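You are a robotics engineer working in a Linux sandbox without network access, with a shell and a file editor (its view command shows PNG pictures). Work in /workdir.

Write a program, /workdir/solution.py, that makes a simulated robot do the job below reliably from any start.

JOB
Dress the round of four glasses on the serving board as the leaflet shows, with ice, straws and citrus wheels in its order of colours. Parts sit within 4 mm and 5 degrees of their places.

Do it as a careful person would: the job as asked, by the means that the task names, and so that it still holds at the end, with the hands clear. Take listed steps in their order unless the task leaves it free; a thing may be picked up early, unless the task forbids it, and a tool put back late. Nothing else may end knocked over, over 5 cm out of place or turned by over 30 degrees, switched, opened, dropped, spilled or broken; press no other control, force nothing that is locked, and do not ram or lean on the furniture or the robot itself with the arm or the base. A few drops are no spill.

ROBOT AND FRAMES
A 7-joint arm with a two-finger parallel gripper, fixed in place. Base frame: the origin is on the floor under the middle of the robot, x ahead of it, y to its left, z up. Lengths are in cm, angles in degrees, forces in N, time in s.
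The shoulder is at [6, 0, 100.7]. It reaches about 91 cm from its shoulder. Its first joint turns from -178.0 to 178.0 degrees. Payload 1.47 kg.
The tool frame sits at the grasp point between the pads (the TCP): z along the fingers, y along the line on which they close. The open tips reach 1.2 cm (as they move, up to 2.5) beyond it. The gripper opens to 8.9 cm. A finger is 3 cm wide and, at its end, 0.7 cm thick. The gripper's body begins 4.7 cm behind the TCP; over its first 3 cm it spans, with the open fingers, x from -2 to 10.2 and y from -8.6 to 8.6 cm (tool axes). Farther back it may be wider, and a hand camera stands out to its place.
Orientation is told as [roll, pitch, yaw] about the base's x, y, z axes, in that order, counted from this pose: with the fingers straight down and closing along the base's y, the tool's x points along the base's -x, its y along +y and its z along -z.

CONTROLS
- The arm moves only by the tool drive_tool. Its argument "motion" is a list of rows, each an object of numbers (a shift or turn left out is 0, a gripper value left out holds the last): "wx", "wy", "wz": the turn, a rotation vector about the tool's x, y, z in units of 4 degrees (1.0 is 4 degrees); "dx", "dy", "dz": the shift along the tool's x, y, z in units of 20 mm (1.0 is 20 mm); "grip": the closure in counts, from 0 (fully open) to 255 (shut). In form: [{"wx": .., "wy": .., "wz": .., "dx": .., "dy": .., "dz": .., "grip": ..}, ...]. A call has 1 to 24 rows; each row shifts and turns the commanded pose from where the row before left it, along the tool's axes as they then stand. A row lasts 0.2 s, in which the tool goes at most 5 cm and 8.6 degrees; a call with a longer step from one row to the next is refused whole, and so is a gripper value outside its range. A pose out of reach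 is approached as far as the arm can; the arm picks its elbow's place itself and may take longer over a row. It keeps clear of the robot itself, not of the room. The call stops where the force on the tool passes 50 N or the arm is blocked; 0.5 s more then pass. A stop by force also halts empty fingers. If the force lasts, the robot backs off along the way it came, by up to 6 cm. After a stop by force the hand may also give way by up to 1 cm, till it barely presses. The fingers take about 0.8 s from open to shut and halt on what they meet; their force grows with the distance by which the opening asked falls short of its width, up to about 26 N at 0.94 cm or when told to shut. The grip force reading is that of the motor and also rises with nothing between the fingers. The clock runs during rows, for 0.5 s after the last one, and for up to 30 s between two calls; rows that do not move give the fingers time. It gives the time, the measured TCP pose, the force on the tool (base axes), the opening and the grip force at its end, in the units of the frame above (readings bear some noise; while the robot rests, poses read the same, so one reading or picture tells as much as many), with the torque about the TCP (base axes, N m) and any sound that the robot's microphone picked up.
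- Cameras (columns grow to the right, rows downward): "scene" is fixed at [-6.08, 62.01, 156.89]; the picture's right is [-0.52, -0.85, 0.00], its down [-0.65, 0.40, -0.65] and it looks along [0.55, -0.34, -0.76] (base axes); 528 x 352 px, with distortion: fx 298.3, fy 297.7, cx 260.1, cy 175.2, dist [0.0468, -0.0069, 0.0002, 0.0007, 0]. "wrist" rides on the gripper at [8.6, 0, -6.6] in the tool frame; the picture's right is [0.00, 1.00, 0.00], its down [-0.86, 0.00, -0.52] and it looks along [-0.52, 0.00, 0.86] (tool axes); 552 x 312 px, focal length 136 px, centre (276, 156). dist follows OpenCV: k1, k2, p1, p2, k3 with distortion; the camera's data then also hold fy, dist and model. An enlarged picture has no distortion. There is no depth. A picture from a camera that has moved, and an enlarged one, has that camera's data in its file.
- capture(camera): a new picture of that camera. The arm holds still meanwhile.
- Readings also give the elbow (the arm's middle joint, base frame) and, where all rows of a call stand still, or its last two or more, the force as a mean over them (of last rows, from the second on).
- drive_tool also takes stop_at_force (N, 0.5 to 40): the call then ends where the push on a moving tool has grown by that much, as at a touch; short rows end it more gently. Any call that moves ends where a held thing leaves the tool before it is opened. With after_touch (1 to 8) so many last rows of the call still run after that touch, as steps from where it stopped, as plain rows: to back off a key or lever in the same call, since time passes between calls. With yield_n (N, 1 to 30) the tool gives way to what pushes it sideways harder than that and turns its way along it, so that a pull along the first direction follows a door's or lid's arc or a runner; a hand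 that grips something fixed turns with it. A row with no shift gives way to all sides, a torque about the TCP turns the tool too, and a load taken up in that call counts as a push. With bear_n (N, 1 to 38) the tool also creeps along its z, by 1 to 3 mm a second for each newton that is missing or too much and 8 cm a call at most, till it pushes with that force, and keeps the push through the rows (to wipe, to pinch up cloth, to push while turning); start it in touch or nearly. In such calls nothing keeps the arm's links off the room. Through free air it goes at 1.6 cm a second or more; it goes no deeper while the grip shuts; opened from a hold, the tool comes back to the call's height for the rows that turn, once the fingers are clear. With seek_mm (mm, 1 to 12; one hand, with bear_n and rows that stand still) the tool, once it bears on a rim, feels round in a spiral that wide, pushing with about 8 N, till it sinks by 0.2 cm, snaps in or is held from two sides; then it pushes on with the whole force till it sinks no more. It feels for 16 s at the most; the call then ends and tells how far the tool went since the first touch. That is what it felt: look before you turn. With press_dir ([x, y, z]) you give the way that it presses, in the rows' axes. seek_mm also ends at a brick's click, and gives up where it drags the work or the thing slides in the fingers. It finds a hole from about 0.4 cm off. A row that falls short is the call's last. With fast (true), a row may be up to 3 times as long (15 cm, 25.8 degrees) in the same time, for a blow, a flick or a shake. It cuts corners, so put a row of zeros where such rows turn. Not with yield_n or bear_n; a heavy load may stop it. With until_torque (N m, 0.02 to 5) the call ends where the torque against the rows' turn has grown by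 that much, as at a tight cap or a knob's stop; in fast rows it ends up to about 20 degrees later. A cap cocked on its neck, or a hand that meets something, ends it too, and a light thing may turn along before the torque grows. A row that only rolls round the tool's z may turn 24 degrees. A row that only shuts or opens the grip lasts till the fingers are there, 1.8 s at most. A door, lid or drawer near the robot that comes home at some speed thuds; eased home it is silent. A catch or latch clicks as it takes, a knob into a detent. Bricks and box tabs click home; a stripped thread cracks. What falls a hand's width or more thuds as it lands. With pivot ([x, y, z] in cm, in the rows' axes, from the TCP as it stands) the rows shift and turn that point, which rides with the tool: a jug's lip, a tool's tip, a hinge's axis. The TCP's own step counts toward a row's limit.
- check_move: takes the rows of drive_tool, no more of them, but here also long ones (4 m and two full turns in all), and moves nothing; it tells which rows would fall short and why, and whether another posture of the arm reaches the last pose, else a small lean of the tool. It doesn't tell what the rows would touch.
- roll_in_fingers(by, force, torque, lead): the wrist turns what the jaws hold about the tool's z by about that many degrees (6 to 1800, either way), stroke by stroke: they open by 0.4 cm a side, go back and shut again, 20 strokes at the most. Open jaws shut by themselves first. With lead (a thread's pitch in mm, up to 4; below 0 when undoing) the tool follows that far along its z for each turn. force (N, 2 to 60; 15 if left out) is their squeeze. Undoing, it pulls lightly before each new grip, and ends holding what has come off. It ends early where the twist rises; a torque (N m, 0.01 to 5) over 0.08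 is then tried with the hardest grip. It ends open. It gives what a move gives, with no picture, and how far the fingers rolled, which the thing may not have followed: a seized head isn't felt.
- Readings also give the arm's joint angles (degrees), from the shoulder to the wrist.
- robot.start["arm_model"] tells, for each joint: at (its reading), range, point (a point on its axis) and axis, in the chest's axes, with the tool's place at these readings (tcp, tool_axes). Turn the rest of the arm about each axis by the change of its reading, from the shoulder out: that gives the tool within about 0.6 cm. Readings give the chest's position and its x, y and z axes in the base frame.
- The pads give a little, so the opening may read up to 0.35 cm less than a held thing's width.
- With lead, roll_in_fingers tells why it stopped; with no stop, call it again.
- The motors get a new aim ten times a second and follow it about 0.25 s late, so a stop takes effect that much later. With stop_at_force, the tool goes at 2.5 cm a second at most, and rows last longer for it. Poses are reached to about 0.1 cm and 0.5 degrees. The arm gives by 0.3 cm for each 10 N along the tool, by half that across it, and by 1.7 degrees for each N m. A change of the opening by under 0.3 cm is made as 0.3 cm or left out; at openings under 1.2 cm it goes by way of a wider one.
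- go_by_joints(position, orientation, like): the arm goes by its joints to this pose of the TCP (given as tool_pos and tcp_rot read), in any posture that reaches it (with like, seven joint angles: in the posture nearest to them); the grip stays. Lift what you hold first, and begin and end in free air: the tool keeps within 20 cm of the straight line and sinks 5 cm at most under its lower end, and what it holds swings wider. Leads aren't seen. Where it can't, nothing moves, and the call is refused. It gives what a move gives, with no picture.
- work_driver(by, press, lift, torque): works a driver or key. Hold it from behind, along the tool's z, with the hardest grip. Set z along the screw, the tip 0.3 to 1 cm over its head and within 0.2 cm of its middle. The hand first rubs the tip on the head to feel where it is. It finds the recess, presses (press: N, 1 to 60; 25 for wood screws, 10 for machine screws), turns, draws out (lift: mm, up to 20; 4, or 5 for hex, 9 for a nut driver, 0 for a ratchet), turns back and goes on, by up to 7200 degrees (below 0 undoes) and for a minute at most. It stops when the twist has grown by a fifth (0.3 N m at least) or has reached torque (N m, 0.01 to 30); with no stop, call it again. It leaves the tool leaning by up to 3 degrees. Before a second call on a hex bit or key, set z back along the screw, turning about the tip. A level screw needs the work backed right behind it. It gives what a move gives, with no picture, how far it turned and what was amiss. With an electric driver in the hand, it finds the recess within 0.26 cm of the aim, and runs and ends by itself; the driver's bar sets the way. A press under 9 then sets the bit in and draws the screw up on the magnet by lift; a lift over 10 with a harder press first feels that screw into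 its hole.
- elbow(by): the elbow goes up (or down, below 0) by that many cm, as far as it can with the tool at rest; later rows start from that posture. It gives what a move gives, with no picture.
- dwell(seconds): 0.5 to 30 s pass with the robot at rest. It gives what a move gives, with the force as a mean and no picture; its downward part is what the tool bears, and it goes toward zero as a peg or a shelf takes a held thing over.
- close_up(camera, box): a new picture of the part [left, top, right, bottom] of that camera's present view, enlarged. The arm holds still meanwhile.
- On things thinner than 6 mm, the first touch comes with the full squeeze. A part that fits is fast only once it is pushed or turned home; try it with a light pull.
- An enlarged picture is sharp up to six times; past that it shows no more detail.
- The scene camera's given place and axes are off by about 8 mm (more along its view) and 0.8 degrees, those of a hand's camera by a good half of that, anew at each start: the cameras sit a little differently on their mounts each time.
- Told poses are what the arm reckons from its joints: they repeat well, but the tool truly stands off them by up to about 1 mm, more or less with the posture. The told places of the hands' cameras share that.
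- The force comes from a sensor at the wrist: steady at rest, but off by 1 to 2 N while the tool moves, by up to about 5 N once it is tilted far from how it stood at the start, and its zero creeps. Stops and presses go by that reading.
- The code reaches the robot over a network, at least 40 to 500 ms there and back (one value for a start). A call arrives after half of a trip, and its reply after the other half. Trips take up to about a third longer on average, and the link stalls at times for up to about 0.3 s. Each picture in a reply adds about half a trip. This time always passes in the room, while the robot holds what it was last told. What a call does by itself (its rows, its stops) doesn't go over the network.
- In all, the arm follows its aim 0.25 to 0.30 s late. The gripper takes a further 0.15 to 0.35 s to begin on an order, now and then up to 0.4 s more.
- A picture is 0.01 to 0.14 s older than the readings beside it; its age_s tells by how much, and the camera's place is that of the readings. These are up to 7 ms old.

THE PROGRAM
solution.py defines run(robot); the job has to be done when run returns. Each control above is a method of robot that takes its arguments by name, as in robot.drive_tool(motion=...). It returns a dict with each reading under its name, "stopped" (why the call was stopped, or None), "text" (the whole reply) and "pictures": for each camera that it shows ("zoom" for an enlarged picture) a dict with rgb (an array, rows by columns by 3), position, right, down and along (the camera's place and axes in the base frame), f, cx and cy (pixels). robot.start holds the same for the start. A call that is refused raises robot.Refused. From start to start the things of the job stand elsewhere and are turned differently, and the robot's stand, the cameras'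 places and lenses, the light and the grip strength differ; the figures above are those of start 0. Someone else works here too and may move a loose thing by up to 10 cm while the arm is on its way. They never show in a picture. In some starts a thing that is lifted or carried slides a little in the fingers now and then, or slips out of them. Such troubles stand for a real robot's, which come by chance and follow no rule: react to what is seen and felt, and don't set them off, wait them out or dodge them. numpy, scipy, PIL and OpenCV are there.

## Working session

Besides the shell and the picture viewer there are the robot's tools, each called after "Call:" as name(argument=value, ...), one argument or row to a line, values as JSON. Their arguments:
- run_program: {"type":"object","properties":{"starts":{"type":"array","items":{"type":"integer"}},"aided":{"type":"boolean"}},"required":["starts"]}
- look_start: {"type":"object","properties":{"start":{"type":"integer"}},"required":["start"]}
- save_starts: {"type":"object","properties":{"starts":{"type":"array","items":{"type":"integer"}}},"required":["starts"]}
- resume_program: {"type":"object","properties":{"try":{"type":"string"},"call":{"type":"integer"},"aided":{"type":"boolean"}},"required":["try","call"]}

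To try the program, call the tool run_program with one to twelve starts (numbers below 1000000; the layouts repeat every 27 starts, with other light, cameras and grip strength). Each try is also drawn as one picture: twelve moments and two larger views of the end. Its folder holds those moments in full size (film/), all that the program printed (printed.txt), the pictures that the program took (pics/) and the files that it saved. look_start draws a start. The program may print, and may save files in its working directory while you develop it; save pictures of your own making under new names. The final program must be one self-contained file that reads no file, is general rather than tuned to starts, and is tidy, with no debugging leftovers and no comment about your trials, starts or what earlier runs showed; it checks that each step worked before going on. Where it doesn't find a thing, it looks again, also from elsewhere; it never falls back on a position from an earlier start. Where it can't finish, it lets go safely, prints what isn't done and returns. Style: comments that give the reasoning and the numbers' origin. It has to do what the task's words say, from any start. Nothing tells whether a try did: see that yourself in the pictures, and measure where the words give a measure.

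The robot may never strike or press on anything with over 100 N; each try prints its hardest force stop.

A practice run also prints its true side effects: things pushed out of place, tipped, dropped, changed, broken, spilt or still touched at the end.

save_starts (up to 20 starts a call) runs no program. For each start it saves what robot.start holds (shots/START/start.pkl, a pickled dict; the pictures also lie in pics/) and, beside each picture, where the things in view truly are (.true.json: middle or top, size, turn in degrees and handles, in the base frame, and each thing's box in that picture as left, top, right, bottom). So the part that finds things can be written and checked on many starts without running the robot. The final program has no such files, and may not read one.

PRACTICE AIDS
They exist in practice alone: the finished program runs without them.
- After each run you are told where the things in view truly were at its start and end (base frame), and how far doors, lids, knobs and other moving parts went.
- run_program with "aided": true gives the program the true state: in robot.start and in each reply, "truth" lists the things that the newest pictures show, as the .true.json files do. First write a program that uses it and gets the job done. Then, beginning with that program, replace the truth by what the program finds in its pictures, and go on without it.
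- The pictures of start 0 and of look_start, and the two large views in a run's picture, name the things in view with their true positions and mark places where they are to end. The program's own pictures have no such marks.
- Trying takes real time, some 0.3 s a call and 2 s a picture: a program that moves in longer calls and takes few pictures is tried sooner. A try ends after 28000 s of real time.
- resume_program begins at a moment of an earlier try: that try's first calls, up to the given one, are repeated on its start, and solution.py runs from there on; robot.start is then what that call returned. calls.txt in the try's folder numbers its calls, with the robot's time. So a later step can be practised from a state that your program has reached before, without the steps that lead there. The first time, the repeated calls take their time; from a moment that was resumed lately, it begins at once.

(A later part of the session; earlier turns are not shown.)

```bash
cd /workdir && sed -n 1,290p src/b_see.py; cat dev.py; cat ed.py pv.py off.py
```

```text
# ---------------------------------------------------------------------------------------------
# Pictures and the fitting of outlines to them
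# ---------------------------------------------------------------------------------------------
class View:
    """A picture with its camera; `told` is the camera pose that the robot reported."""

    def __init__(self, picture, mount=np.zeros(6)):
        self.rgb = np.asarray(picture["rgb"], np.float32)
        axes = np.stack([picture[k] for k in ("right", "down", "along")], 1)
        self.told = Pose(picture["position"], Rotation.from_matrix(axes).as_matrix())
        self.camera = self.told.nudged(mount)
        self.f = float(picture["f"])
        # The told centre counts from the picture's edge, array indices from a pixel's middle.
        self.centre = np.array([picture["cx"], picture["cy"]], float) - 0.5
        self.k1 = float(picture["dist"][0]) if "dist" in picture else 0.0
        self.colours = np.log(cv2.GaussianBlur(self.rgb, (0, 0), 0.6) + 20)
        self.maps = {}
        self.fingers = None

    def project(self, points, camera=None):
        camera = camera or self.camera
        local = (points - camera.p) @ camera.R
        flat = local[..., :2] / np.maximum(local[..., 2:], 1e-3)
        if self.k1:
            flat = flat * (1 + self.k1 * np.minimum((flat ** 2).sum(-1, keepdims=True), 2))
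        return flat * self.f + self.centre

    def inside(self, uv, margin=2):
        h, w = self.rgb.shape[:2]
        return ((uv[..., 0] > margin) & (uv[..., 0] < w - 1 - margin)
                & (uv[..., 1] > margin) & (uv[..., 1] < h - 1 - margin))

    def clear(self, uv):
        """Whether these pixels show the room rather than the fingers."""
        free = np.ones(uv.shape[:-1], bool)
        if self.fingers is not None:
            free = sample(self.fingers, uv) < 0.5
        return free

    def ray(self, uv):
        flat = (np.asarray(uv, float) - self.centre) / self.f
        return unit(np.concatenate([flat, np.ones_like(flat[..., :1])], -1) @ self.camera.R.T)

    def pixels_per_cm(self, point):
        return self.f / max((point - self.camera.p) @ self.camera.axis, 1.0)

    def map(self, name):
        """A channel of the picture; logarithms make contrasts independent of the exposure."""
        if name not in self.maps:
            r, g, b = cv2.split(self.colours)
            self.maps[name] = {"light": (r + g + b) / 3, "red": r - g, "blue": b,
                               "pale": b - r, "icy": b - r / 2}[name]
        return self.maps[name]


def sample(image, uv):
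    """Bilinear samples at pixel positions of any array shape."""
    flat = np.clip(uv, -1e4, 1e4).astype(np.float32)
    flat = flat if uv.ndim == 3 else flat.reshape(-1, 1, 2)
    values = cv2.remap(image, flat, None, cv2.INTER_LINEAR, borderMode=cv2.BORDER_REPLICATE)
    return values.reshape(uv.shape[:-1] + image.shape[2:])


def plan_grid(frame, xs, ys, z):
    """Points of a level grid in a frame, at height z; rows run along y."""
    x, y = np.meshgrid(xs, ys)
    points = frame(np.stack([x, y, np.zeros_like(x)], -1))
    points[..., 2] = z
    return points


class Area:
    """A rectangle of the table, given by its spans along the x and y of a level frame."""

    def __init__(self, frame, x_span, y_span):
        self.frame, self.x_span, self.y_span = frame, x_span, y_span

    def grid(self, cell, z):
        return plan_grid(self.frame, np.arange(*self.x_span, cell), np.arange(*self.y_span, cell), z)

    def holds(self, point):
        x, y, _ = self.frame.inverse()(point)
        return self.x_span[0] <= x <= self.x_span[1] and self.y_span[0] <= y <= self.y_span[1]


def around(point, radius):
    return Area(upright(point), (-radius, radius), (-radius, radius))


def peaks(score, count, spacing):
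    """Row, column and value of the highest peaks that lie at least `spacing` cells apart."""
    score = score.astype(np.float32)
    found = []
    for _ in range(count):
        row, col = np.unravel_index(np.argmax(score), score.shape)
        found.append((row, col, float(score[row, col])))
        cv2.circle(score, (int(col), int(row)), int(spacing), -1e9, -1)
    return found


def circle(radius, count=48):
    """Points of a circle in the xy plane, and their outward directions."""
    out = heading(np.arange(count) * 360.0 / count)
    return out * radius, out


def rectangle(length, width, step, inset):
    """Points on the sides of a rectangle in the xy plane, and their outward directions."""
    points, outs = [], []
    for k in range(4):
        out, along = heading(90.0 * k), heading(90.0 * k + 90)
        depth, span = (length, width) if k % 2 == 0 else (width, length)
        offsets = np.linspace(-1, 1, int(span / step) + 1) * (span / 2 - inset)
        points.append(out * depth / 2 + offsets[:, None] * along)
        outs.append(np.tile(out, (len(offsets), 1)))
    return np.vstack(points), np.vstack(outs)


def edge_field(views, grid, channel):
    """Mean direction in which a channel rises, for edges that lie at the grid's height.

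    Only the direction counts, so that a faint outline of the right shape beats a glaring edge.
    """
    rise, count = np.zeros((2,) + grid.shape[:2], np.float32), 0
    for view in views:
        uv = view.project(grid)
        seen = view.inside(uv) & view.clear(uv)
        slopes = np.gradient(cv2.GaussianBlur(sample(view.map(channel), uv), (0, 0), 1.0))
        rise += slopes[::-1] / (np.hypot(*slopes) + 0.015) * seen
        count = count + seen
    return rise / (np.maximum(count, 1) + 0.3).astype(np.float32)


def match_outline(field, cell, points, rises, yaws):
    """For each cell, how well the field rises as given at the outline's points; and at what yaw."""
    half = int(np.linalg.norm(points, axis=1).max() / cell) + 2
    scores = []
    for yaw in yaws:
        axes = turn(UP * yaw)
        cols, rows = (np.round(points @ axes.T / cell).astype(int) + half).T[:2]
        scores.append(0)
        for k in range(2):
            kernel = np.zeros((2 * half + 1,) * 2, np.float32)
            np.add.at(kernel, (rows, cols), (rises @ axes.T)[:, k] / len(points))
            scores[-1] += cv2.filter2D(field[k], -1, kernel, borderType=cv2.BORDER_CONSTANT)
    return np.max(scores, 0), yaws[np.argmax(scores, 0)]


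def across(view, points, tangents, outs, camera=None):
    """Pixels of outline points and the picture's unit normals there, pointing outwards."""
    uv = view.project(points, camera)
    along = unit(view.project(points + 0.01 * tangents, camera) - uv)
    normal = along[..., ::-1] * [1, -1]
    outward = view.project(points + 0.01 * outs, camera) - uv
    return uv, normal * np.where((normal * outward).sum(-1, keepdims=True) < 0, -1, 1)


PROFILE_STEP = 0.5  # pixels between the samples of a profile across an outline
POINT_WEIGHT = 0.5  # neighbouring points err alike, so each counts as good to 1.4 pixels only


def blur_along(profiles, sigma):
    sigma /= PROFILE_STEP
    return cv2.GaussianBlur(profiles, (2 * int(3 * sigma) + 1, 1), sigma)


def slope(profiles, sigma=0.7):
    """Change of a profile from 1 pixel inside to 1 pixel outside."""
    smooth = blur_along(profiles, sigma)
    return np.roll(smooth, -2, 1) - np.roll(smooth, 2, 1)


def ridge(profiles, width):
    """How much a line of this width (pixels) outshines both of its sides."""
    smooth = blur_along(profiles, max(0.5, width / 4))
    k = int(round((0.6 * width + 1.0) / PROFILE_STEP))
    over_left, over_right = smooth - np.roll(smooth, k, 1), smooth - np.roll(smooth, -k, 1)
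    return 0.75 * np.minimum(over_left, over_right) + 0.25 * np.maximum(over_left, over_right)


def band(profiles, width):
    """A profile's mean over a band of this width (pixels), less that of 2 pixels on either side."""
    half = width / PROFILE_STEP / 2
    x = np.abs(np.arange(-int(half) - 5, int(half) + 6))
    inner = np.clip(half + 0.5 - x, 0, 1)
    outer = np.clip(half + 4.5 - x, 0, 1) - inner
    return cv2.filter2D(profiles, -1, np.float32([inner / inner.sum() - outer / outer.sum()]))


def unlike(colours, colour, brightness=0.3):
    """Distance between logarithmic colours, in which brightness counts for less than hue."""
    gap = colours - colour
    mean = gap.mean(-1, keepdims=True)
    return np.sqrt(((gap - mean) ** 2).sum(-1) + brightness * mean[..., 0] ** 2).astype(np.float32)


def strongest(view, uv, normal, reach, respond, floor):
    """How far along each normal, within `reach` pixels, the response peaks; and a weight for it."""
    pad = 18
    offsets = np.arange(-np.ceil(reach) - pad, np.ceil(reach) + pad + 0.1, PROFILE_STEP)
    response = respond(view, uv[:, None] + offsets[None, :, None] * normal[:, None])
    # Saturating the response keeps one glaring edge from beating the nearer, right one.
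    liked = np.tanh(response / (4 * floor)) * (1 - 0.4 * (offsets / reach) ** 2)
    is_peak = (response >= np.roll(response, 1, 1)) & (response >= np.roll(response, -1, 1))
    liked[~is_peak | (np.abs(offsets) > reach)] = -1
    best = np.clip(liked.argmax(1), 1, len(offsets) - 2)
    rows = np.arange(len(uv))
    left, mid, right = (response[rows, best + k] for k in (-1, 0, 1))
    bend = np.minimum(left - 2 * mid + right, -1e-9)
    shift = offsets[best] + PROFILE_STEP * np.clip(0.5 * (left - right) / bend, -1, 1)
    weight = np.clip(mid / floor - 0.5, 0, 1) * (liked[rows, best] > 0)
    return shift, weight


def fit_outline(views, outline, spread, reaches, respond, floor, slack=0.001):
    """Fit the parameters x of a model, starting from zero, to its edges in several pictures.

    outline(x, view) gives pixels and normals of the model's edge points, and a mask of those to be
    used.  `spread` is how large each parameter may plausibly be, `reaches` the search range in
    pixels for each round.  Each picture may slide by about `slack` pixels, which keeps the arm's
    own error out of a part's tilt.  Returns x and, for each view, the share of the points in the
    picture that lie on an edge (nan where hardly any are in it).
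    """
    size = len(spread)
    spread = np.r_[spread, [slack] * 2 * len(views)]
    x = np.zeros(len(spread))
    for reach in reaches:
        misses, weights, slopes, used = [], [], [], []
        for i, view in enumerate(views):
            slide = slice(size + 2 * i, size + 2 * i + 2)
            uv, normal, use = outline(x[:size], view)
            change = np.zeros((len(uv), len(x)))
            for k, step in enumerate(np.eye(size) * 1e-3):
                change[:, k] = ((outline(x[:size] + step, view)[0] - uv) * normal).sum(1) / 1e-3
            change[:, slide] = normal
            uv = uv + x[slide]
            use = use & view.inside(uv) & view.clear(uv)
            miss, weight = strongest(view, uv, normal, reach, respond, floor)
            misses.append(miss)
            weights.append(weight * use)
            slopes.append(change)
            used.append(use)
        # Least squares in which points far from the consensus lose their say (Cauchy weights).
        change, miss, step = np.vstack(slopes), np.concatenate(misses), np.zeros(len(x))
        for tolerance in np.geomspace(reach, max(0.5, reach / 5), 8):
            weight = np.concatenate(weights) / (1 + ((miss - change @ step) / tolerance) ** 2)
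            weighted = change.T * weight * POINT_WEIGHT
            step = np.linalg.solve(weighted @ change + np.diag(spread ** -2.0),
                                   weighted @ miss - x / spread ** 2)
        x += step
    support = [np.sum((np.abs(miss - change @ step) < 1.2) * weight) / use.sum()
               if use.sum() >= 8 else np.nan
               for miss, change, weight, use in zip(misses, slopes, weights, used)]
    return x[:size], np.array(support)


def narrowing(first, last):
    """Search ranges that shrink to 0.6 of their size from round to round."""
    return list(np.geomspace(first, last, int(np.log(last / first) / np.log(0.6)) + 2))


def slack(views):
    return 1.0 if len(views) > 1 else 0.001


def overall(support):
    """Support over all views that show a thing; a single view counts for less than several."""
    return float(np.nansum(support) / (np.sum(support >= 0) + 0.3))


def showing(views, point):
    return [view for view in views if view.inside(view.project(point))]


def mean_support(support):
    return 0.0 if np.isnan(support).all() else float(np.nanmean(support))


def best_fit(fits):
    """Of several pairs (pose, support), the one with the most support."""
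    return max(fits, key=lambda fit: mean_support(fit[1]))


# ---------------------------------------------------------------------------------------------
# The board, and the camera's calibration on it
# ---------------------------------------------------------------------------------------------
def spot_board(views, area, z):
    """Score and rough pose of the board's top: four dark discs in a row."""


# ======================= DEV WRAPPER (never part of the final program) =======================
import pickle as _pk, time as _tm, traceback as _tb
_run=run
class _Dev:
    truth=[]; job=None; log=[]; n=0; clock=0; pics=0; cases=[]; views=[]
_D=_Dev
class _Robot:
    def __init__(s,r): s._r=r; s.start=r.start; s.Refused=r.Refused; _D.truth=list(r.start.get('truth',[]))
    def __getattr__(s,name):
        def f(**k):
            if _last: _flush()
            try: r=getattr(s._r,name)(**k)
            except s.Refused as e: _p('REFUSED',name,e,_f(k.get('like',0),0)); raise
            if name=='go_by_joints' and np.abs(np.subtract(r['joint angles'],k['like'])).max()>6: _p('LIKE',_f(k['like'],0),'got',_f(r['joint angles'],0))
            _D.n+=1; _D.clock=r.get('clock',_D.clock)
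            if r.get('pictures'): _D.pics+=1
            if 'truth' in r and r.get('pictures'): _D.truth=r['truth']
            _D.log.append(dict(n=_D.n,name=name,args=k,**{a:b for a,b in r.items() if a not in('pictures','truth')}))
            if r.get('stopped') and 'as much as' not in r['stopped']: _p('STOP',r['stopped'])
            return r
        return f
_out=open('log.txt','w')
_last=[]
def _p(*a):
    if _last: _flush()
    print('[%d p%d %.0fs]'%(_D.n,_D.pics,_D.clock),*a,file=_out,flush=True)
def _flush():
    L=_last[:]; del _last[:]; best={}
    for e in L:
        k=(e[1],e[2],tuple(e[3]))
        if k not in best: best[k]=e
        elif e[0]>best[k][0]+.01: best[k]=e[:5]+(best[k][5],)+e[6:]
    for _,kind,ctx,ids,sup,p0,p1 in best.values():
        _p('   fit',kind,ctx,ids,'sup',_f(sup),'mv',_f(p0.inverse()(p1.p)),'rot',_f(turn_of(p0.R.T@p1.R),1),_err(kind,p1))
_f=lambda v,n=2:' '.join('%.*f'%(n,x) for x in np.atleast_1d(v))
_NM={'glass':'glass','ice':'ice b','straw':'cocktail straw','wheel':'wheel','board':'board'}
def _pol(a,p): return np.array([a.outward(p.p),apart(p.p,a.shoulder),p.p[2],a.twist(p),np.degrees(np.arcsin(p.R[2,0]))])
def _true(kind,mid):
    c=[t for t in _D.truth if _NM[kind] in t['name']]
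    return min(c,key=lambda t:np.linalg.norm(t['centre']-mid)) if c else None
def _err(kind,pose,R=None):
    mid=Thing(kind,pose).middle; t=_true(kind,mid)
    if t is None: return ''
    e=mid-t['centre']
    if R is None: R=upright(0*UP,_pol(_D.job.arm,_D.job.arm.pose)[[0,3]].sum()).R
    return 'err %s tilt %.1f/%d'%(_f(e@R),pose.tilt,t['tilt'])+(' yaw %.1f'%wrap(pose.yaw-t['yaw'],90) if kind in('ice','wheel','board') else '')
_vi=View.__init__
def _vinit(s,picture,mount=np.zeros(6)):
    _vi(s,picture,mount); s.id=len(_D.views)
    pic={k:v for k,v in picture.items() if k!='rgb'}; pic['png']=cv2.imencode('.png',picture['rgb'])[1]
    a=_D.job.arm if _D.job else None
    _D.views.append(dict(pic=pic,mount=np.array(mount),truth=_D.truth,n=_D.n,tool=a and (a.pose.p,a.pose.R),width=a and a.width))
View.__init__=_vinit
_ctx=[]
def _wrapfit(name,kind):
    g=globals(); f=g[name]
    def w(views,pose,*a,**k):
        r=f(views,pose,*a,**k)
        if _ctx and _ctx[-1] not in('take_stock','survey'):
            _D.cases.append(dict(ctx=_ctx[-1],kind=kind,views=[v.id for v in views],pose=(pose.p,pose.R),a=a,k=k,out=(r[0].p,r[0].R),sup=r[-1]))
            _last.append((np.nanmean(np.r_[r[-1],0]),kind,_ctx[-1],[v.id for v in views][-2:],r[-1][-2:],pose,r[0]))
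            if 0: _p('   fit',kind,_ctx[-1],'v',[v.id for v in views][-2:],'sup',_f(r[-1][-2:]),'moved',_f(pose.inverse()(r[0].p)),'rot',_f(turn_of(pose.R.T@r[0].R),1),_err(kind,r[0]))
        return r
    g[name]=w
for _n,_k in(('fit_glass','glass'),('fit_ice','ice'),('fit_straw','straw'),('fit_wheel','wheel'),('fit_board','board')): _wrapfit(_n,_k)
def _hook(cls,name,after=None,before=None):
    if not hasattr(cls,name): return
    f=getattr(cls,name)
    def w(s,*a,**k):
        _ctx.append(name)
        if before: before(s,*a,**k)
        try: r=f(s,*a,**k)
        except Trouble as e:
            if not hasattr(e,'seen'): e.seen=1; _p('TROUBLE in',name,e)
            raise
        finally: _ctx.pop()
        if after: after(s,r,*a,**k)
        return r
    setattr(cls,name,w)
def _stock(s,r,views,area,parts):
    for k in parts: _p('  leads',k,_f([l.score for l in s.room.loose(*k)]),'|',_f([l.score for l in s.leads[k]][:3]))
_hook(Finder,'take_stock',_stock)
_hook(Finder,'find_board',lambda s,r:_p('board',_f(s.board.pose.p),s.board.pose.yaw,'mount',_f(s.arm.mount)))
for _n in('survey','measure'): _hook(Finder,_n)
_hook(Finder,'read',lambda s,r,*a:_p('leaflet',r))
_hook(Hand,'choose',lambda s,r,t,g:_p(' choose',t,'polar',_f(_pol(s.arm,r[1]),0),'cost',_f(s.arm.judge([r[1]],GRIPS[t.kind].opening,[t]))))
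_hook(Hand,'pick',lambda s,r,*a:_p(' picked w',s.arm.width,'F',s.arm.squeeze))
_hook(Hand,'meets',lambda s,r,*a:_p('  meets',r,_f(s.arm.force,1),'sq',s.arm.squeeze))
_hook(Hand,'carry',lambda s,r,*a:_p(' carried polar',_f(_pol(s.arm,s.arm.pose),0)))
_hook(Hand,'regard')
_hook(Hand,'lower',lambda s,r,*a,**k:_p(' lower rest %.2f'%r,'F',_f(s.arm.force,1),'T',_f(s.arm.torque)))
def _right(k):
    def f(s,r,i,*a):
        t=s.round[i][k]; pl=s.place(k,i); _p(' RIGHT' if r else ' WRONG',k,i,_f(pl.inverse()(t.pose.p)),'yaw %.1f tilt %.1f'%(wrap(t.pose.yaw-pl.yaw,90),t.pose.tilt))
    return f
for _n in STEPS: _hook(Job,_n+'_is_right',_right(_n))
for _n in('find_rim','nudge_ice','take_back','review'): _hook(Job,_n)
for _n in('board_stands','follow_board','search_round','locate'): _hook(Finder,_n,before=(lambda s,*a,_n=_n:_p(' !',_n)) if _n[0] in 'fs' else None)
_hook(Job,'serve',before=lambda s,k,i:_p('==',k,i))
_ji=Job.__init__
def _jinit(s,robot): _ji(s,robot); _D.job=s
Job.__init__=_jinit
def run(robot):
    t0=_tm.time()
    try: _run(_Robot(robot))
    except Exception: print(_tb.format_exc()[-700:]); _p(_tb.format_exc())
    _pk.dump(dict(log=_D.log,cases=_D.cases,views=_D.views,start={k:v for k,v in robot.start.items() if k!='pictures'}),open('data.pkl','wb'))
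    print('calls',_D.n,'pics',_D.pics,'clock %.0f real %.0f'%(_D.clock,_tm.time()-t0))
def sub(f,a,b,n=1):
    f=f if '.' in f else __import__('glob').glob(f'src/{f}_*.py')[0]
    s=open(f).read(); assert s.count(a)>=1,(f,a); assert n==0 or s.count(a)==1,(f,a,s.count(a)); open(f,'w').write(s.replace(a,b))
def cut(f,a,b,new):
    f=f if '.' in f else __import__('glob').glob(f'src/{f}_*.py')[0]
    s=open(f).read(); i=s.index(a); j=s.index(b,i) if b else len(s); open(f,'w').write(s[:i]+new+s[j:])
from sol import *
from ds import sheet
import pickle,glob
def loadrun(name):
    D=pickle.load(open(glob.glob(f'runs/{name}/data.pkl')[0],'rb')); return D
def getview(D,i):
    d=D['views'][i]
    if 'V' not in d:
        p=dict(d['pic']); p['rgb']=cv2.imdecode(p['png'],1); v=View(p,d['mount']); d['V']=v
        if d['tool'] is not None and 'dist' not in p:
            v.fingers=finger_mask(v,Pose(*d['tool']),d['width'])
    return d['V']
def dots(v,uv,k=1,col=(0,255,0),im=None):
    if im is None: im=np.ascontiguousarray(cv2.resize(v.rgb,None,fx=k,fy=k,interpolation=cv2.INTER_CUBIC))
    for p in uv: cv2.circle(im,tuple(np.round(((np.clip(p,-999,2000)+.5)*k-.5)*16).astype(int)),14,col,-1,cv2.LINE_AA,4)
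    return im
def model(v,kind,pose):
    if kind=='glass': return v.project(pose(circle(RIM_R,40)[0]))
    if kind=='ice': uv,n,u=block_outline(v,block_edges(.5),pose,True); u=u|block_outline(v,block_edges(.5),pose,False)[2]; return uv[u]
    if kind=='straw': uv,n,u,_=cylinder_outline(v,pose.p,pose.axis,STRAW_R,STRAW_H,np.linspace(0,19,20)); return uv[u]
    if kind=='wheel': a=pose.R[:,1]; uv,n,u,_=cylinder_outline(v,pose.p+a*WHEEL_T/2,a,WHEEL_R,WHEEL_T,np.linspace(.2,.5,4)); return uv[u]
    if kind=='board': return v.project(pose(board_edges()[0]))
def show(D,i,k=1):
    v=getview(D,i); im=dots(v,[],k)
    if v.fingers is not None:
        for c in cv2.findContours(np.uint8(v.fingers),cv2.RETR_LIST,cv2.CHAIN_APPROX_SIMPLE)[0]: cv2.polylines(im,[np.int32(c*k)],True,(0,160,255),1)
    last={}
    for c in D['cases']:
        if i in c['views'] and (c['kind'] not in last or np.nanmean(c['sup'])>np.nanmean(last[c['kind']]['sup'])): last[c['kind']]=c
    for c in last.values():
        dots(v,model(v,c['kind'],Pose(*c['pose'])),k,(255,0,0),im); dots(v,model(v,c['kind'],Pose(*c['out'])),k,(0,255,0),im)
    cv2.putText(im,str(i),(3,14),0,.5,(255,255,0),1); return im
if __name__=='__main__':
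    import sys
    ims=[]
    for a in sys.argv[1:]:
        if 'start' in a: D=loadrun(a)
        else: ims.append(show(D,int(a)))
    sheet('v/a.png',ims,3 if len(ims)>4 else 2,1 if len(ims)>4 else 1.4)
from pv import *
class Fake:
    class Refused(Exception): pass
def offjob(D,n=None):
    r=Fake(); r.start=dict(D['start']); p=dict(D['views'][0]['pic']); p['rgb']=cv2.imdecode(p['png'],1); r.start['pictures']={'wrist':p}
    return Job(r)
```

```bash
cd /workdir && cp -r src src_v30 && python build.py final && ls runs | tail -30 && grep XX runs/028*/log.txt | cut -c1-220 && cat x3.py && cat build.py
```

```text
025_start7
025_start8
026_start11
026_start12
026_start13
026_start16
026_start3
026_start9
027_start11
027_start13
027_start14
027_start17
028_start0
028_start10
028_start15
028_start18
028_start19
028_start2
029_start0
029_start1
029_start2
029_start4
029_start5
029_start6
030_start10
030_start4
030_start5
030_start7
030_start8
030_start9
runs/028_start0/log.txt:[127 p43 226s] XX glass None from 51 40 100 to 46.5 38.3 80.5 dist 5 tilt 46 yaw -39.0 [39, 40, 41, 42, 43, 44]
runs/028_start0/log.txt:[154 p52 270s] XX glass None from 48 54 100 to 38.1 58.2 77.3 dist 10 tilt 90 yaw -109.0 [48, 49, 50, 51, 52, 53]
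runs/028_start0/log.txt:[182 p61 316s] XX ice None from 32 32 99 to 33.5 35.2 78.3 dist 3 tilt 98 yaw 45.0 [57, 58, 59, 60, 61, 62]
runs/028_start0/log.txt:[210 p70 361s] XX ice None from 48 29 99 to 53.4 27.7 77.6 dist 6 tilt 90 yaw -167.0 [66, 67, 68, 69, 70, 71]
runs/028_start0/log.txt:[239 p79 408s] XX straw green from 58 28 104 to 58.2 28.0 83.5 dist 0 tilt 0 yaw 155.0 [75, 76, 77, 78, 79, 80]
runs/028_start0/log.txt:[270 p88 457s] XX straw yellow from 62 18 104 to 67.1 27.7 74.3 dist 11 tilt 90 yaw 151.0 [84, 85, 86, 87, 88, 89]
runs/028_start0/log.txt:[301 p97 508s] XX straw orange from 62 10 104 to 62.2 20.0 76.2 dist 10 tilt 79 yaw 167.0 [93, 94, 95, 96, 97, 98]
runs/028_start0/log.txt:[332 p106 559s] XX straw blue from 53 32 104 to 49.3 31.6 76.5 dist 4 tilt 90 yaw 126.0 [102, 103, 104, 105, 106, 107]
runs/028_start0/log.txt:[362 p115 608s] XX wheel green from 45 36 96 to 54.5 33.1 75.5 dist 9 tilt 95 yaw 33.0 [111, 112, 113, 114, 115, 116]
runs/028_start0/log.txt:[390 p124 655s] XX wheel orange from 49 28 96 to 50.2 20.0 75.7 dist 8 tilt 103 yaw -109.0 [120, 121, 122, 123, 124, 125]
runs/028_start0/log.txt:[418 p133 701s] XX wheel yellow from 47 33 96 to 46.5 32.5 78.5 dist 0 tilt 28 yaw 54.0 [129, 130, 131, 132, 133, 134]
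runs/028_start10/log.txt:[123 p43 188s] XX glass None from 53 36 100 to 50.9 43.9 77.7 dist 8 tilt 99 yaw -146.0 [39, 40, 41, 42, 43, 44]
runs/028_start10/log.txt:[158 p56 231s] XX glass None from 60 37 101 to 50.7 45.3 76.8 dist 13 tilt 90 yaw 37.0 [52, 53, 54, 55, 56, 57]
runs/028_start10/log.txt:[186 p65 274s] XX ice None from 48 22 100 to 45.7 27.0 75.4 dist 5 tilt 90 yaw -160.0 [61, 62, 63, 64, 65, 66]
runs/028_start10/log.txt:[214 p74 313s] XX ice None from 28 39 100 to 40.5 46.2 76.0 dist 14 tilt 90 yaw -26.0 [70, 71, 72, 73, 74, 75]
runs/028_start10/log.txt:[243 p83 354s] XX straw green from 61 29 104 to 60.6 28.8 85.7 dist 0 tilt 0 yaw 172.0 [79, 80, 81, 82, 83, 84]
runs/028_start10/log.txt:[272 p92 395s] XX straw yellow from 66 17 103 to 66.0 17.0 85.7 dist 0 tilt 1 yaw 160.0 [88, 89, 90, 91, 92, 93]
runs/028_start10/log.txt:[304 p101 440s] XX straw orange from 47 41 103 to 47.1 40.5 85.9 dist 0 tilt 0 yaw -169.0 [97, 98, 99, 100, 101, 102]
runs/028_start10/log.txt:[337 p110 487s] XX straw blue from 53 35 105 to 46.6 23.7 80.0 dist 13 tilt 124 yaw 151.0 [106, 107, 108, 109, 110, 111]
runs/028_start10/log.txt:[365 p119 525s] XX wheel green from 57 29 95 to 58.3 25.9 76.3 dist 3 tilt 75 yaw -8.0 [115, 116, 117, 118, 119, 120]
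runs/028_start10/log.txt:[387 p125 557s] XX wheel on floor
runs/028_start10/log.txt:[416 p134 595s] XX wheel yellow from 55 29 95 to 56.0 32.6 78.6 dist 4 tilt 107 yaw -102.0 [130, 131, 132, 133, 134, 135]
runs/028_start15/log.txt:[123 p43 175s] XX glass None from 34 55 100 to 24.8 54.9 77.3 dist 9 tilt 90 yaw -91.0 [39, 40, 41, 42, 43, 44]
runs/028_start15/log.txt:[151 p52 213s] XX glass None from 47 53 100 to 47.5 53.0 80.7 dist 1 tilt 0 yaw 56.0 [48, 49, 50, 51, 52, 53]
runs/028_start15/log.txt:[179 p61 252s] XX ice None from 35 39 100 to 34.5 38.3 81.3 dist 1 tilt 5 yaw -13.0 [57, 58, 59, 60, 61, 62]
runs/028_start15/log.txt:[207 p70 287s] XX ice None from 45 28 100 to 45.8 17.0 75.4 dist 11 tilt 90 yaw 116.0 [66, 67, 68, 69, 70, 71]
runs/028_start15/log.txt:[237 p79 328s] XX straw green from 59 35 103 to 60.5 27.1 78.1 dist 8 tilt 74 yaw 102.0 [75, 76, 77, 78, 79, 80]
runs/028_start15/log.txt:[266 p88 366s] XX straw yellow from 63 18 103 to 66.7 21.0 75.1 dist 5 tilt 90 yaw 141.0 [84, 85, 86, 87, 88, 89]
runs/028_start15/log.txt:[294 p97 402s] XX straw orange from 52 36 103 to 59.6 27.9 78.0 dist 11 tilt 75 yaw 77.0 [93, 94, 95, 96, 97, 98]
runs/028_start15/log.txt:[323 p106 440s] XX straw blue from 59 36 103 to 58.7 36.4 84.7 dist 0 tilt 1 yaw 154.0 [102, 103, 104, 105, 106, 107]
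runs/028_start15/log.txt:[351 p115 478s] XX wheel green from 61 31 96 to 62.5 30.0 74.8 dist 2 tilt 86 yaw 116.0 [111, 112, 113, 114, 115, 116]
runs/028_start15/log.txt:[379 p124 518s] XX wheel orange from 50 32 96 to 44.3 34.8 74.3 dist 7 tilt 90 yaw 13.0 [120, 121, 122, 123, 124, 125]
runs/028_start15/log.txt:[409 p133 559s] XX wheel yellow from 53 32 95 to 51.2 21.5 74.3 dist 11 tilt 90 yaw -130.0 [129, 130, 131, 132, 133, 134]
runs/028_start18/log.txt:[128 p43 200s] XX glass None from 57 12 102 to 58.2 1.4 76.7 dist 11 tilt 90 yaw 0.0 [39, 40, 41, 42, 43, 44]
runs/028_start18/log.txt:[156 p52 245s] XX glass None from 56 -17 101 to 65.7 -17.3 76.8 dist 10 tilt 90 yaw -90.0 [48, 49, 50, 51, 52, 53]
runs/028_start18/log.txt:[178 p58 279s] XX ice on floor
runs/028_start18/log.txt:[206 p67 322s] XX ice None from 49 -9 99 to 57.5 0.3 75.4 dist 13 tilt 90 yaw 160.0 [63, 64, 65, 66, 67, 68]
runs/028_start18/log.txt:[235 p76 365s] XX straw green from 52 0 105 to 39.4 0.3 80.6 dist 12 tilt 128 yaw 28.0 [72, 73, 74, 75, 76, 77]
runs/028_start18/log.txt:[265 p85 413s] XX straw yellow from 53 -33 105 to 53.4 -33.4 83.5 dist 0 tilt 1 yaw 113.0 [81, 82, 83, 84, 85, 86]
runs/028_start18/log.txt:[296 p94 459s] XX straw orange from 53 -3 104 to 55.9 6.9 74.8 dist 11 tilt 87 yaw -2.0 [90, 91, 92, 93, 94, 95]
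runs/028_start18/log.txt:[327 p103 506s] XX straw blue from 53 -10 104 to 53.1 -10.5 85.7 dist 0 tilt 0 yaw 136.0 [99, 100, 101, 102, 103, 104]
runs/028_start18/log.txt:[336 p106 516s] XX trouble wheel the arm fell short of its goal
runs/028_start18/log.txt:[369 p115 567s] XX wheel orange from 50 -14 97 to 52.4 -17.1 76.5 dist 4 tilt 90 yaw -20.0 [111, 112, 113, 114, 115, 116]
runs/028_start18/log.txt:[397 p124 607s] XX wheel yellow from 52 -19 97 to 53.8 -24.0 76.5 dist 5 tilt 90 yaw 32.0 [120, 121, 122, 123, 124, 125]
runs/028_start19/log.txt:[121 p43 196s] XX glass None from 43 50 101 to 44.6 60.7 76.8 dist 11 tilt 90 yaw -11.0 [39, 40, 41, 42, 43, 44]
runs/028_start19/log.txt:[149 p52 242s] XX glass None from 59 31 104 to 61.6 23.4 80.1 dist 8 tilt 74 yaw -73.0 [48, 49, 50, 51, 52, 53]
runs/028_start19/log.txt:[177 p61 285s] XX ice None from 33 48 99 to 28.2 53.3 76.0 dist 7 tilt 90 yaw -24.0 [57, 58, 59, 60, 61, 62]
runs/028_start19/log.txt:[208 p70 329s] XX ice None from 39 53 97 to 36.0 58.4 76.0 dist 7 tilt 90 yaw -37.0 [66, 67, 68, 69, 70, 71]
runs/028_start19/log.txt:[237 p79 374s] XX straw green from 52 38 103 to 49.5 39.0 85.4 dist 3 tilt 18 yaw 167.0 [75, 76, 77, 78, 79, 80]
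runs/028_start19/log.txt:[268 p88 421s] XX straw yellow from 47 41 103 to 46.7 41.1 85.8 dist 0 tilt 9 yaw -179.0 [84, 85, 86, 87, 88, 89]
runs/028_start19/log.txt:[303 p97 474s] XX straw orange from 54 30 103 to 54.4 30.3 85.7 dist 0 tilt 0 yaw 178.0 [93, 94, 95, 96, 97, 98]
runs/028_start19/log.txt:[333 p106 518s] XX straw blue from 60 31 104 to 51.9 25.5 77.1 dist 10 tilt 84 yaw 132.0 [102, 103, 104, 105, 106, 107]
runs/028_start19/log.txt:[363 p116 561s] XX wheel on floor
runs/028_start19/log.txt:[391 p125 604s] XX wheel orange from 53 28 97 to 49.9 35.2 76.5 dist 8 tilt 90 yaw -173.0 [121, 122, 123, 124, 125, 126]
runs/028_start19/log.txt:[427 p138 653s] XX wheel yellow from 56 24 96 to 106.6 40.0 74.3 dist 53 tilt 90 yaw 45.0 [134, 135, 136, 137, 138, 139]
runs/028_start2/log.txt:[134 p43 202s] XX glass None from 51 -10 101 to 47.9 -18.1 78.9 dist 9 tilt 90 yaw 165.0 [39, 40, 41, 42, 43, 44]
runs/028_start2/log.txt:[162 p52 241s] XX glass None from 66 20 102 to 66.3 9.8 76.8 dist 10 tilt 90 yaw -5.0 [48, 49, 50, 51, 52, 53]
runs/028_start2/log.txt:[190 p61 282s] XX ice None from 41 6 96 to 43.3 -3.4 75.4 dist 9 tilt 90 yaw 172.0 [57, 58, 59, 60, 61, 62]
runs/028_start2/log.txt:[210 p68 306s] XX trouble ice the ice slipped out of the fingers
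runs/028_start2/log.txt:[251 p79 365s] XX straw green from 54 -27 104 to 50.1 -35.2 77.6 dist 9 tilt 110 yaw 42.0 [75, 76, 77, 78, 79, 80]
runs/028_start2/log.txt:[280 p88 406s] XX straw yellow from 51 -21 103 to 51.6 -20.7 84.7 dist 0 tilt 0 yaw 120.0 [84, 85, 86, 87, 88, 89]
runs/028_start2/log.txt:[311 p97 451s] XX straw orange from 50 -19 103 to 59.9 -22.3 75.7 dist 10 tilt 82 yaw 69.0 [93, 94, 95, 96, 97, 98]
runs/028_start2/log.txt:[343 p106 497s] XX straw blue from 56 -14 104 to 56.6 -14.6 83.5 dist 0 tilt 1 yaw 105.0 [102, 103, 104, 105, 106, 107]
runs/028_start2/log.txt:[354 p109 511s] XX trouble wheel the fingers met something on their way to the green wheel
runs/028_start2/log.txt:[387 p118 562s] XX wheel orange from 49 -13 97 to 42.5 -12.4 74.3 dist 6 tilt 90 yaw -67.0 [114, 115, 116, 117, 118, 119]
runs/028_start2/log.txt:[416 p127 605s] XX wheel yellow from 49 -9 95 to 53.8 -10.6 76.5 dist 5 tilt 90 yaw 107.0 [123, 124, 125, 126, 127, 128]

# ---- drop experiment: pictures of fallen parts
def _xrun(robot):
    job=Job(robot); f,arm,hand,room=job.finder,job.arm,job.hand,job.room
    f.find_board(); job.colours['straw'],job.colours['wheel']=f.read(f.survey())
    rng=np.random.default_rng(int(abs(job.board.p[0]*100)))
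    for i in range(2): job.serve('glass',i)
    todo=[('glass',None,2),('glass',None,3),('ice',None,0),('ice',None,1)]+[('straw',c,k%2) for k,c in enumerate(STRAW_INKS)]+[('wheel',c,k%2) for k,c in enumerate(('green','orange','yellow'))]
    for kind,colour,index in todo:
        try:
            thing=f.locate(kind,colour); goals=job.goals(kind,index); hand.pick(thing,goals)
            costs=hand.put_costs(kind,goals,arm.grasp.inverse()); goal=goals[int(np.argmin(costs))][1]
            first,across,angles=arm.route(hand.tool_for(goal).shifted(UP*{'glass':5.5,'ice':9.8,'straw':15.8,'wheel':9}[kind]))
            arm.slide(first,step=4.0); arm.travel(across[int(rng.uniform(.15,.9)*len(across))])
            where=hand.held_pose()(thing.centre); arm.held=None; arm.grip(GRIPS[kind].width+2); arm.call('dwell',seconds=3)
            c=at_height(where,room.table+2); out=arm.outward(c)
            A=[arm.look(c,20,at_height(c+12*heading(out+a),room.table+42)) for a in (-60,60,180)]
            T=[t for t in _D.truth if _NM[kind] in t['name'] and (kind!='wheel' or {'green':'lime','orange':'orange','yellow':'lemon'}[colour] in t['name'])]
            T=[t for t in T if all(np.linalg.norm(np.subtract(t['centre'],o.middle))>1.2 for o in room.things if o.kind==kind) and all(np.linalg.norm(np.subtract(t['centre'],o))>1 for o in _D.fallen)]
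            if not T: _p('XX',kind,colour,'from',_f(where,0),'not seen',[v.id for v in A]); continue
            t=min(T,key=lambda t:apart(t['centre'],c)); c=np.array(t['centre']); _D.fallen.append(c); out=arm.outward(c)
            if c[2]<70: _p('XX',kind,'on floor'); continue
            B=[arm.look(c,{'straw':11,'glass':9,'ice':6,'wheel':4}[kind],at_height(c+10*heading(out+a),room.table+30)) for a in (180,60,-60)]
            _p('XX',kind,colour,'from',_f(where,0),'to',_f(c,1),'dist %.0f'%apart(c,where),'tilt',t['tilt'],'yaw',t['yaw'],[v.id for v in A+B])
        except Trouble as t:
            _p('XX trouble',kind,t); job.recover(t,index)
_D.fallen=[]
_run=_xrun
import glob,sys
src=''.join(open(f).read() for f in sorted(glob.glob('src/*.py')))
open('sol.py','w').write(src)
if 'dev' in sys.argv: open('solution.py','w').write(src+open('dev.py').read())
if 'final' in sys.argv: open('solution.py','w').write(src)
```

```bash
cd /workdir && grep -H -B2 -A3 -i "slipped out" runs/*/log.txt | cut -c1-190 | head -90; ls runs | wc -l
```

```text
runs/024_start3/log.txt-[213 p64 368s]  picked w 2.8
runs/024_start3/log.txt-[214 p64 369s] STOP stopped in row 4: the held thing left the tool; the commanded pose is now the measured one
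runs/024_start3/log.txt:[214 p64 369s] TROUBLE in carry the ice slipped out of the fingers
runs/024_start3/log.txt-[220 p66 378s]    fit ice measure [66, 67] sup 0.05 0.00 mv -0.32 0.30 -0.01 rot -0.0 -0.0 0.3 err 4.18 4.38 3.12 tilt 0.0/90 yaw 40.5
runs/024_start3/log.txt-[220 p66 378s]  ! search_round
runs/024_start3/log.txt-[224 p68 383s]   leads ('ice', None) 0.88 0.82 0.78 0.69 0.48 0.40
--
runs/024_start3/log.txt-[574 p188 945s] LIKE 62 4 0 90 -5 71 20 got 46 10 2 83 -3 72 13
runs/024_start3/log.txt-[575 p188 946s] STOP the held thing left the tool; the commanded pose is now the measured one
runs/024_start3/log.txt:[575 p188 946s] TROUBLE in carry the green straw slipped out of the fingers
runs/024_start3/log.txt-[581 p190 956s]    fit straw measure [190, 191] sup 0.00 0.00 mv 0.00 0.00 0.00 rot 0.0 0.0 0.0 err -0.82 1.65 9.82 tilt 0.6/90
runs/024_start3/log.txt-[581 p190 956s]  ! search_round
runs/024_start3/log.txt-[585 p192 961s]   leads ('straw', 'green') 0.82
--
runs/024_start5/log.txt-[158 p51 246s]    fit ice pick [52] sup 0.65 mv 0.15 -0.06 0.00 rot -0.0 0.0 -0.9 err 0.12 -0.15 0.12 tilt 0.0/0 yaw -0.5
runs/024_start5/log.txt-[162 p51 253s] STOP stopped in row 6: the held thing left the tool; the commanded pose is now the measured one
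runs/024_start5/log.txt:[162 p51 253s] TROUBLE in pick the ice slipped out of the fingers
runs/024_start5/log.txt-[168 p53 261s]    fit ice measure [53, 54] sup 0.14 0.21 mv -0.00 -0.08 -0.31 rot 0.0 -0.0 1.3 err -3.46 5.49 2.82 tilt 0.0/90 yaw 36.8
runs/024_start5/log.txt-[168 p53 261s]  ! search_round
runs/024_start5/log.txt-[172 p55 268s]   leads ('ice', None) 0.82 0.82 0.75 0.74 0.49 0.46
--
runs/024_start8/log.txt-[387 p103 538s]    fit glass find_rim [104] sup 0.95 mv -0.05 0.05 0.00 rot 0.0 0.0 0.0 err 0.02 0.07 -0.00 tilt 0.0/0
runs/024_start8/log.txt-[391 p103 551s] STOP stopped in row 10: the held thing left the tool; the commanded pose is now the measured one
runs/024_start8/log.txt:[391 p103 551s] TROUBLE in lower the orange straw slipped out of the fingers
runs/024_start8/log.txt-[397 p105 559s]    fit glass find_rim [105, 106] sup 0.92 0.97 mv 0.04 -0.07 -0.03 rot 0.0 0.0 0.0 err 0.03 0.05 -0.03 tilt 0.0/0
runs/024_start8/log.txt-[397 p105 559s]    fit straw straw_is_right [105, 106] sup 0.31 0.58 mv 0.53 -0.10 0.05 rot -2.5 1.7 0.0 err 0.17 -0.11 -0.00 tilt 3.0/3
runs/024_start8/log.txt-[397 p105 559s] TROUBLE in straw_is_right the straw can't be made out in the glass
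--
runs/024_start8/log.txt-[423 p113 595s]    fit glass find_rim [114] sup 0.95 mv -0.02 0.03 0.00 rot 0.0 0.0 -0.0 err 0.03 0.04 -0.01 tilt 0.0/0
runs/024_start8/log.txt-[425 p113 598s] STOP stopped in row 7: the held thing left the tool; the commanded pose is now the measured one
runs/024_start8/log.txt:[425 p113 598s] TROUBLE in lower the orange straw slipped out of the fingers
runs/024_start8/log.txt-[431 p115 606s]    fit glass find_rim [115, 116] sup 0.91 0.97 mv 0.04 -0.02 0.02 rot -0.0 0.0 -0.0 err 0.07 -0.02 0.00 tilt 0.0/0
runs/024_start8/log.txt-[431 p115 606s]    fit straw straw_is_right [115, 116] sup 0.05 0.63 mv -1.54 -6.53 -0.41 rot 12.6 -21.4 83.3 err 4.41 -4.05 3.97 tilt 22.7/148
runs/024_start8/log.txt-[431 p115 606s] TROUBLE in straw_is_right the straw can't be made out in the glass
--
runs/027_start13/log.txt-[154 p55 258s] LIKE 10 14 0 96 59 70 -102 got 17 14 4 101 60 56 -98
runs/027_start13/log.txt-[155 p55 261s] STOP the held thing left the tool; the commanded pose is now the measured one
runs/027_start13/log.txt:[155 p55 261s] TROUBLE in carry the glass slipped out of the fingers
runs/027_start13/log.txt-[157 p55 266s]  ! search_round
runs/027_start13/log.txt-[161 p57 271s]   leads ('glass', None) 0.16 | 0.16 0.15 0.11
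runs/027_start13/log.txt-[185 p69 296s]   leads ('glass', None) 0.15 | 0.15 0.14 0.13
--
runs/028_start2/log.txt-[206 p68 299s]    fit ice pick [69] sup 0.75 mv -0.06 0.04 0.00 rot 0.0 -0.0 0.1 err 0.02 0.06 0.01 tilt 0.0/0 yaw 0.6
runs/028_start2/log.txt-[210 p68 306s] STOP stopped in row 5: the held thing left the tool; the commanded pose is now the measured one
runs/028_start2/log.txt:[210 p68 306s] TROUBLE in pick the ice slipped out of the fingers
runs/028_start2/log.txt:[210 p68 306s] XX trouble ice the ice slipped out of the fingers
runs/028_start2/log.txt-[212 p68 310s]  ! search_round
runs/028_start2/log.txt-[216 p70 314s]   leads ('ice', None) 0.86 0.75 0.60 0.38 | 
runs/028_start2/log.txt-[220 p72 320s]    fit straw measure [72, 73] sup 0.92 0.96 mv 0.02 -0.02 -0.10 rot 0.6 -0.2 -0.0 err 0.07 -0.06 -0.22 tilt 0.1/0
--
runs/030_start9/log.txt-[158 p55 231s]    fit ice pick [56] sup 1.00 mv -0.01 -0.11 0.00 rot 0.0 -0.0 0.7 err 0.06 0.12 0.00 tilt 0.0/0 yaw 0.6
runs/030_start9/log.txt-[162 p55 237s] STOP stopped in row 6: the held thing left the tool; the commanded pose is now the measured one
runs/030_start9/log.txt:[162 p55 237s] TROUBLE in pick the ice slipped out of the fingers
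runs/030_start9/log.txt-[164 p55 241s]  ! search_round
runs/030_start9/log.txt-[168 p57 249s]   leads ('ice', None) 0.87 0.82 0.78 0.70 | 0.55 0.52 0.47
runs/030_start9/log.txt-[172 p59 254s]    fit ice measure [59, 60] sup 0.64 0.89 mv 0.03 -0.04 -0.21 rot -0.0 0.0 0.2 err 0.08 0.14 0.02 tilt 0.0/0 yaw -0.2
83
```

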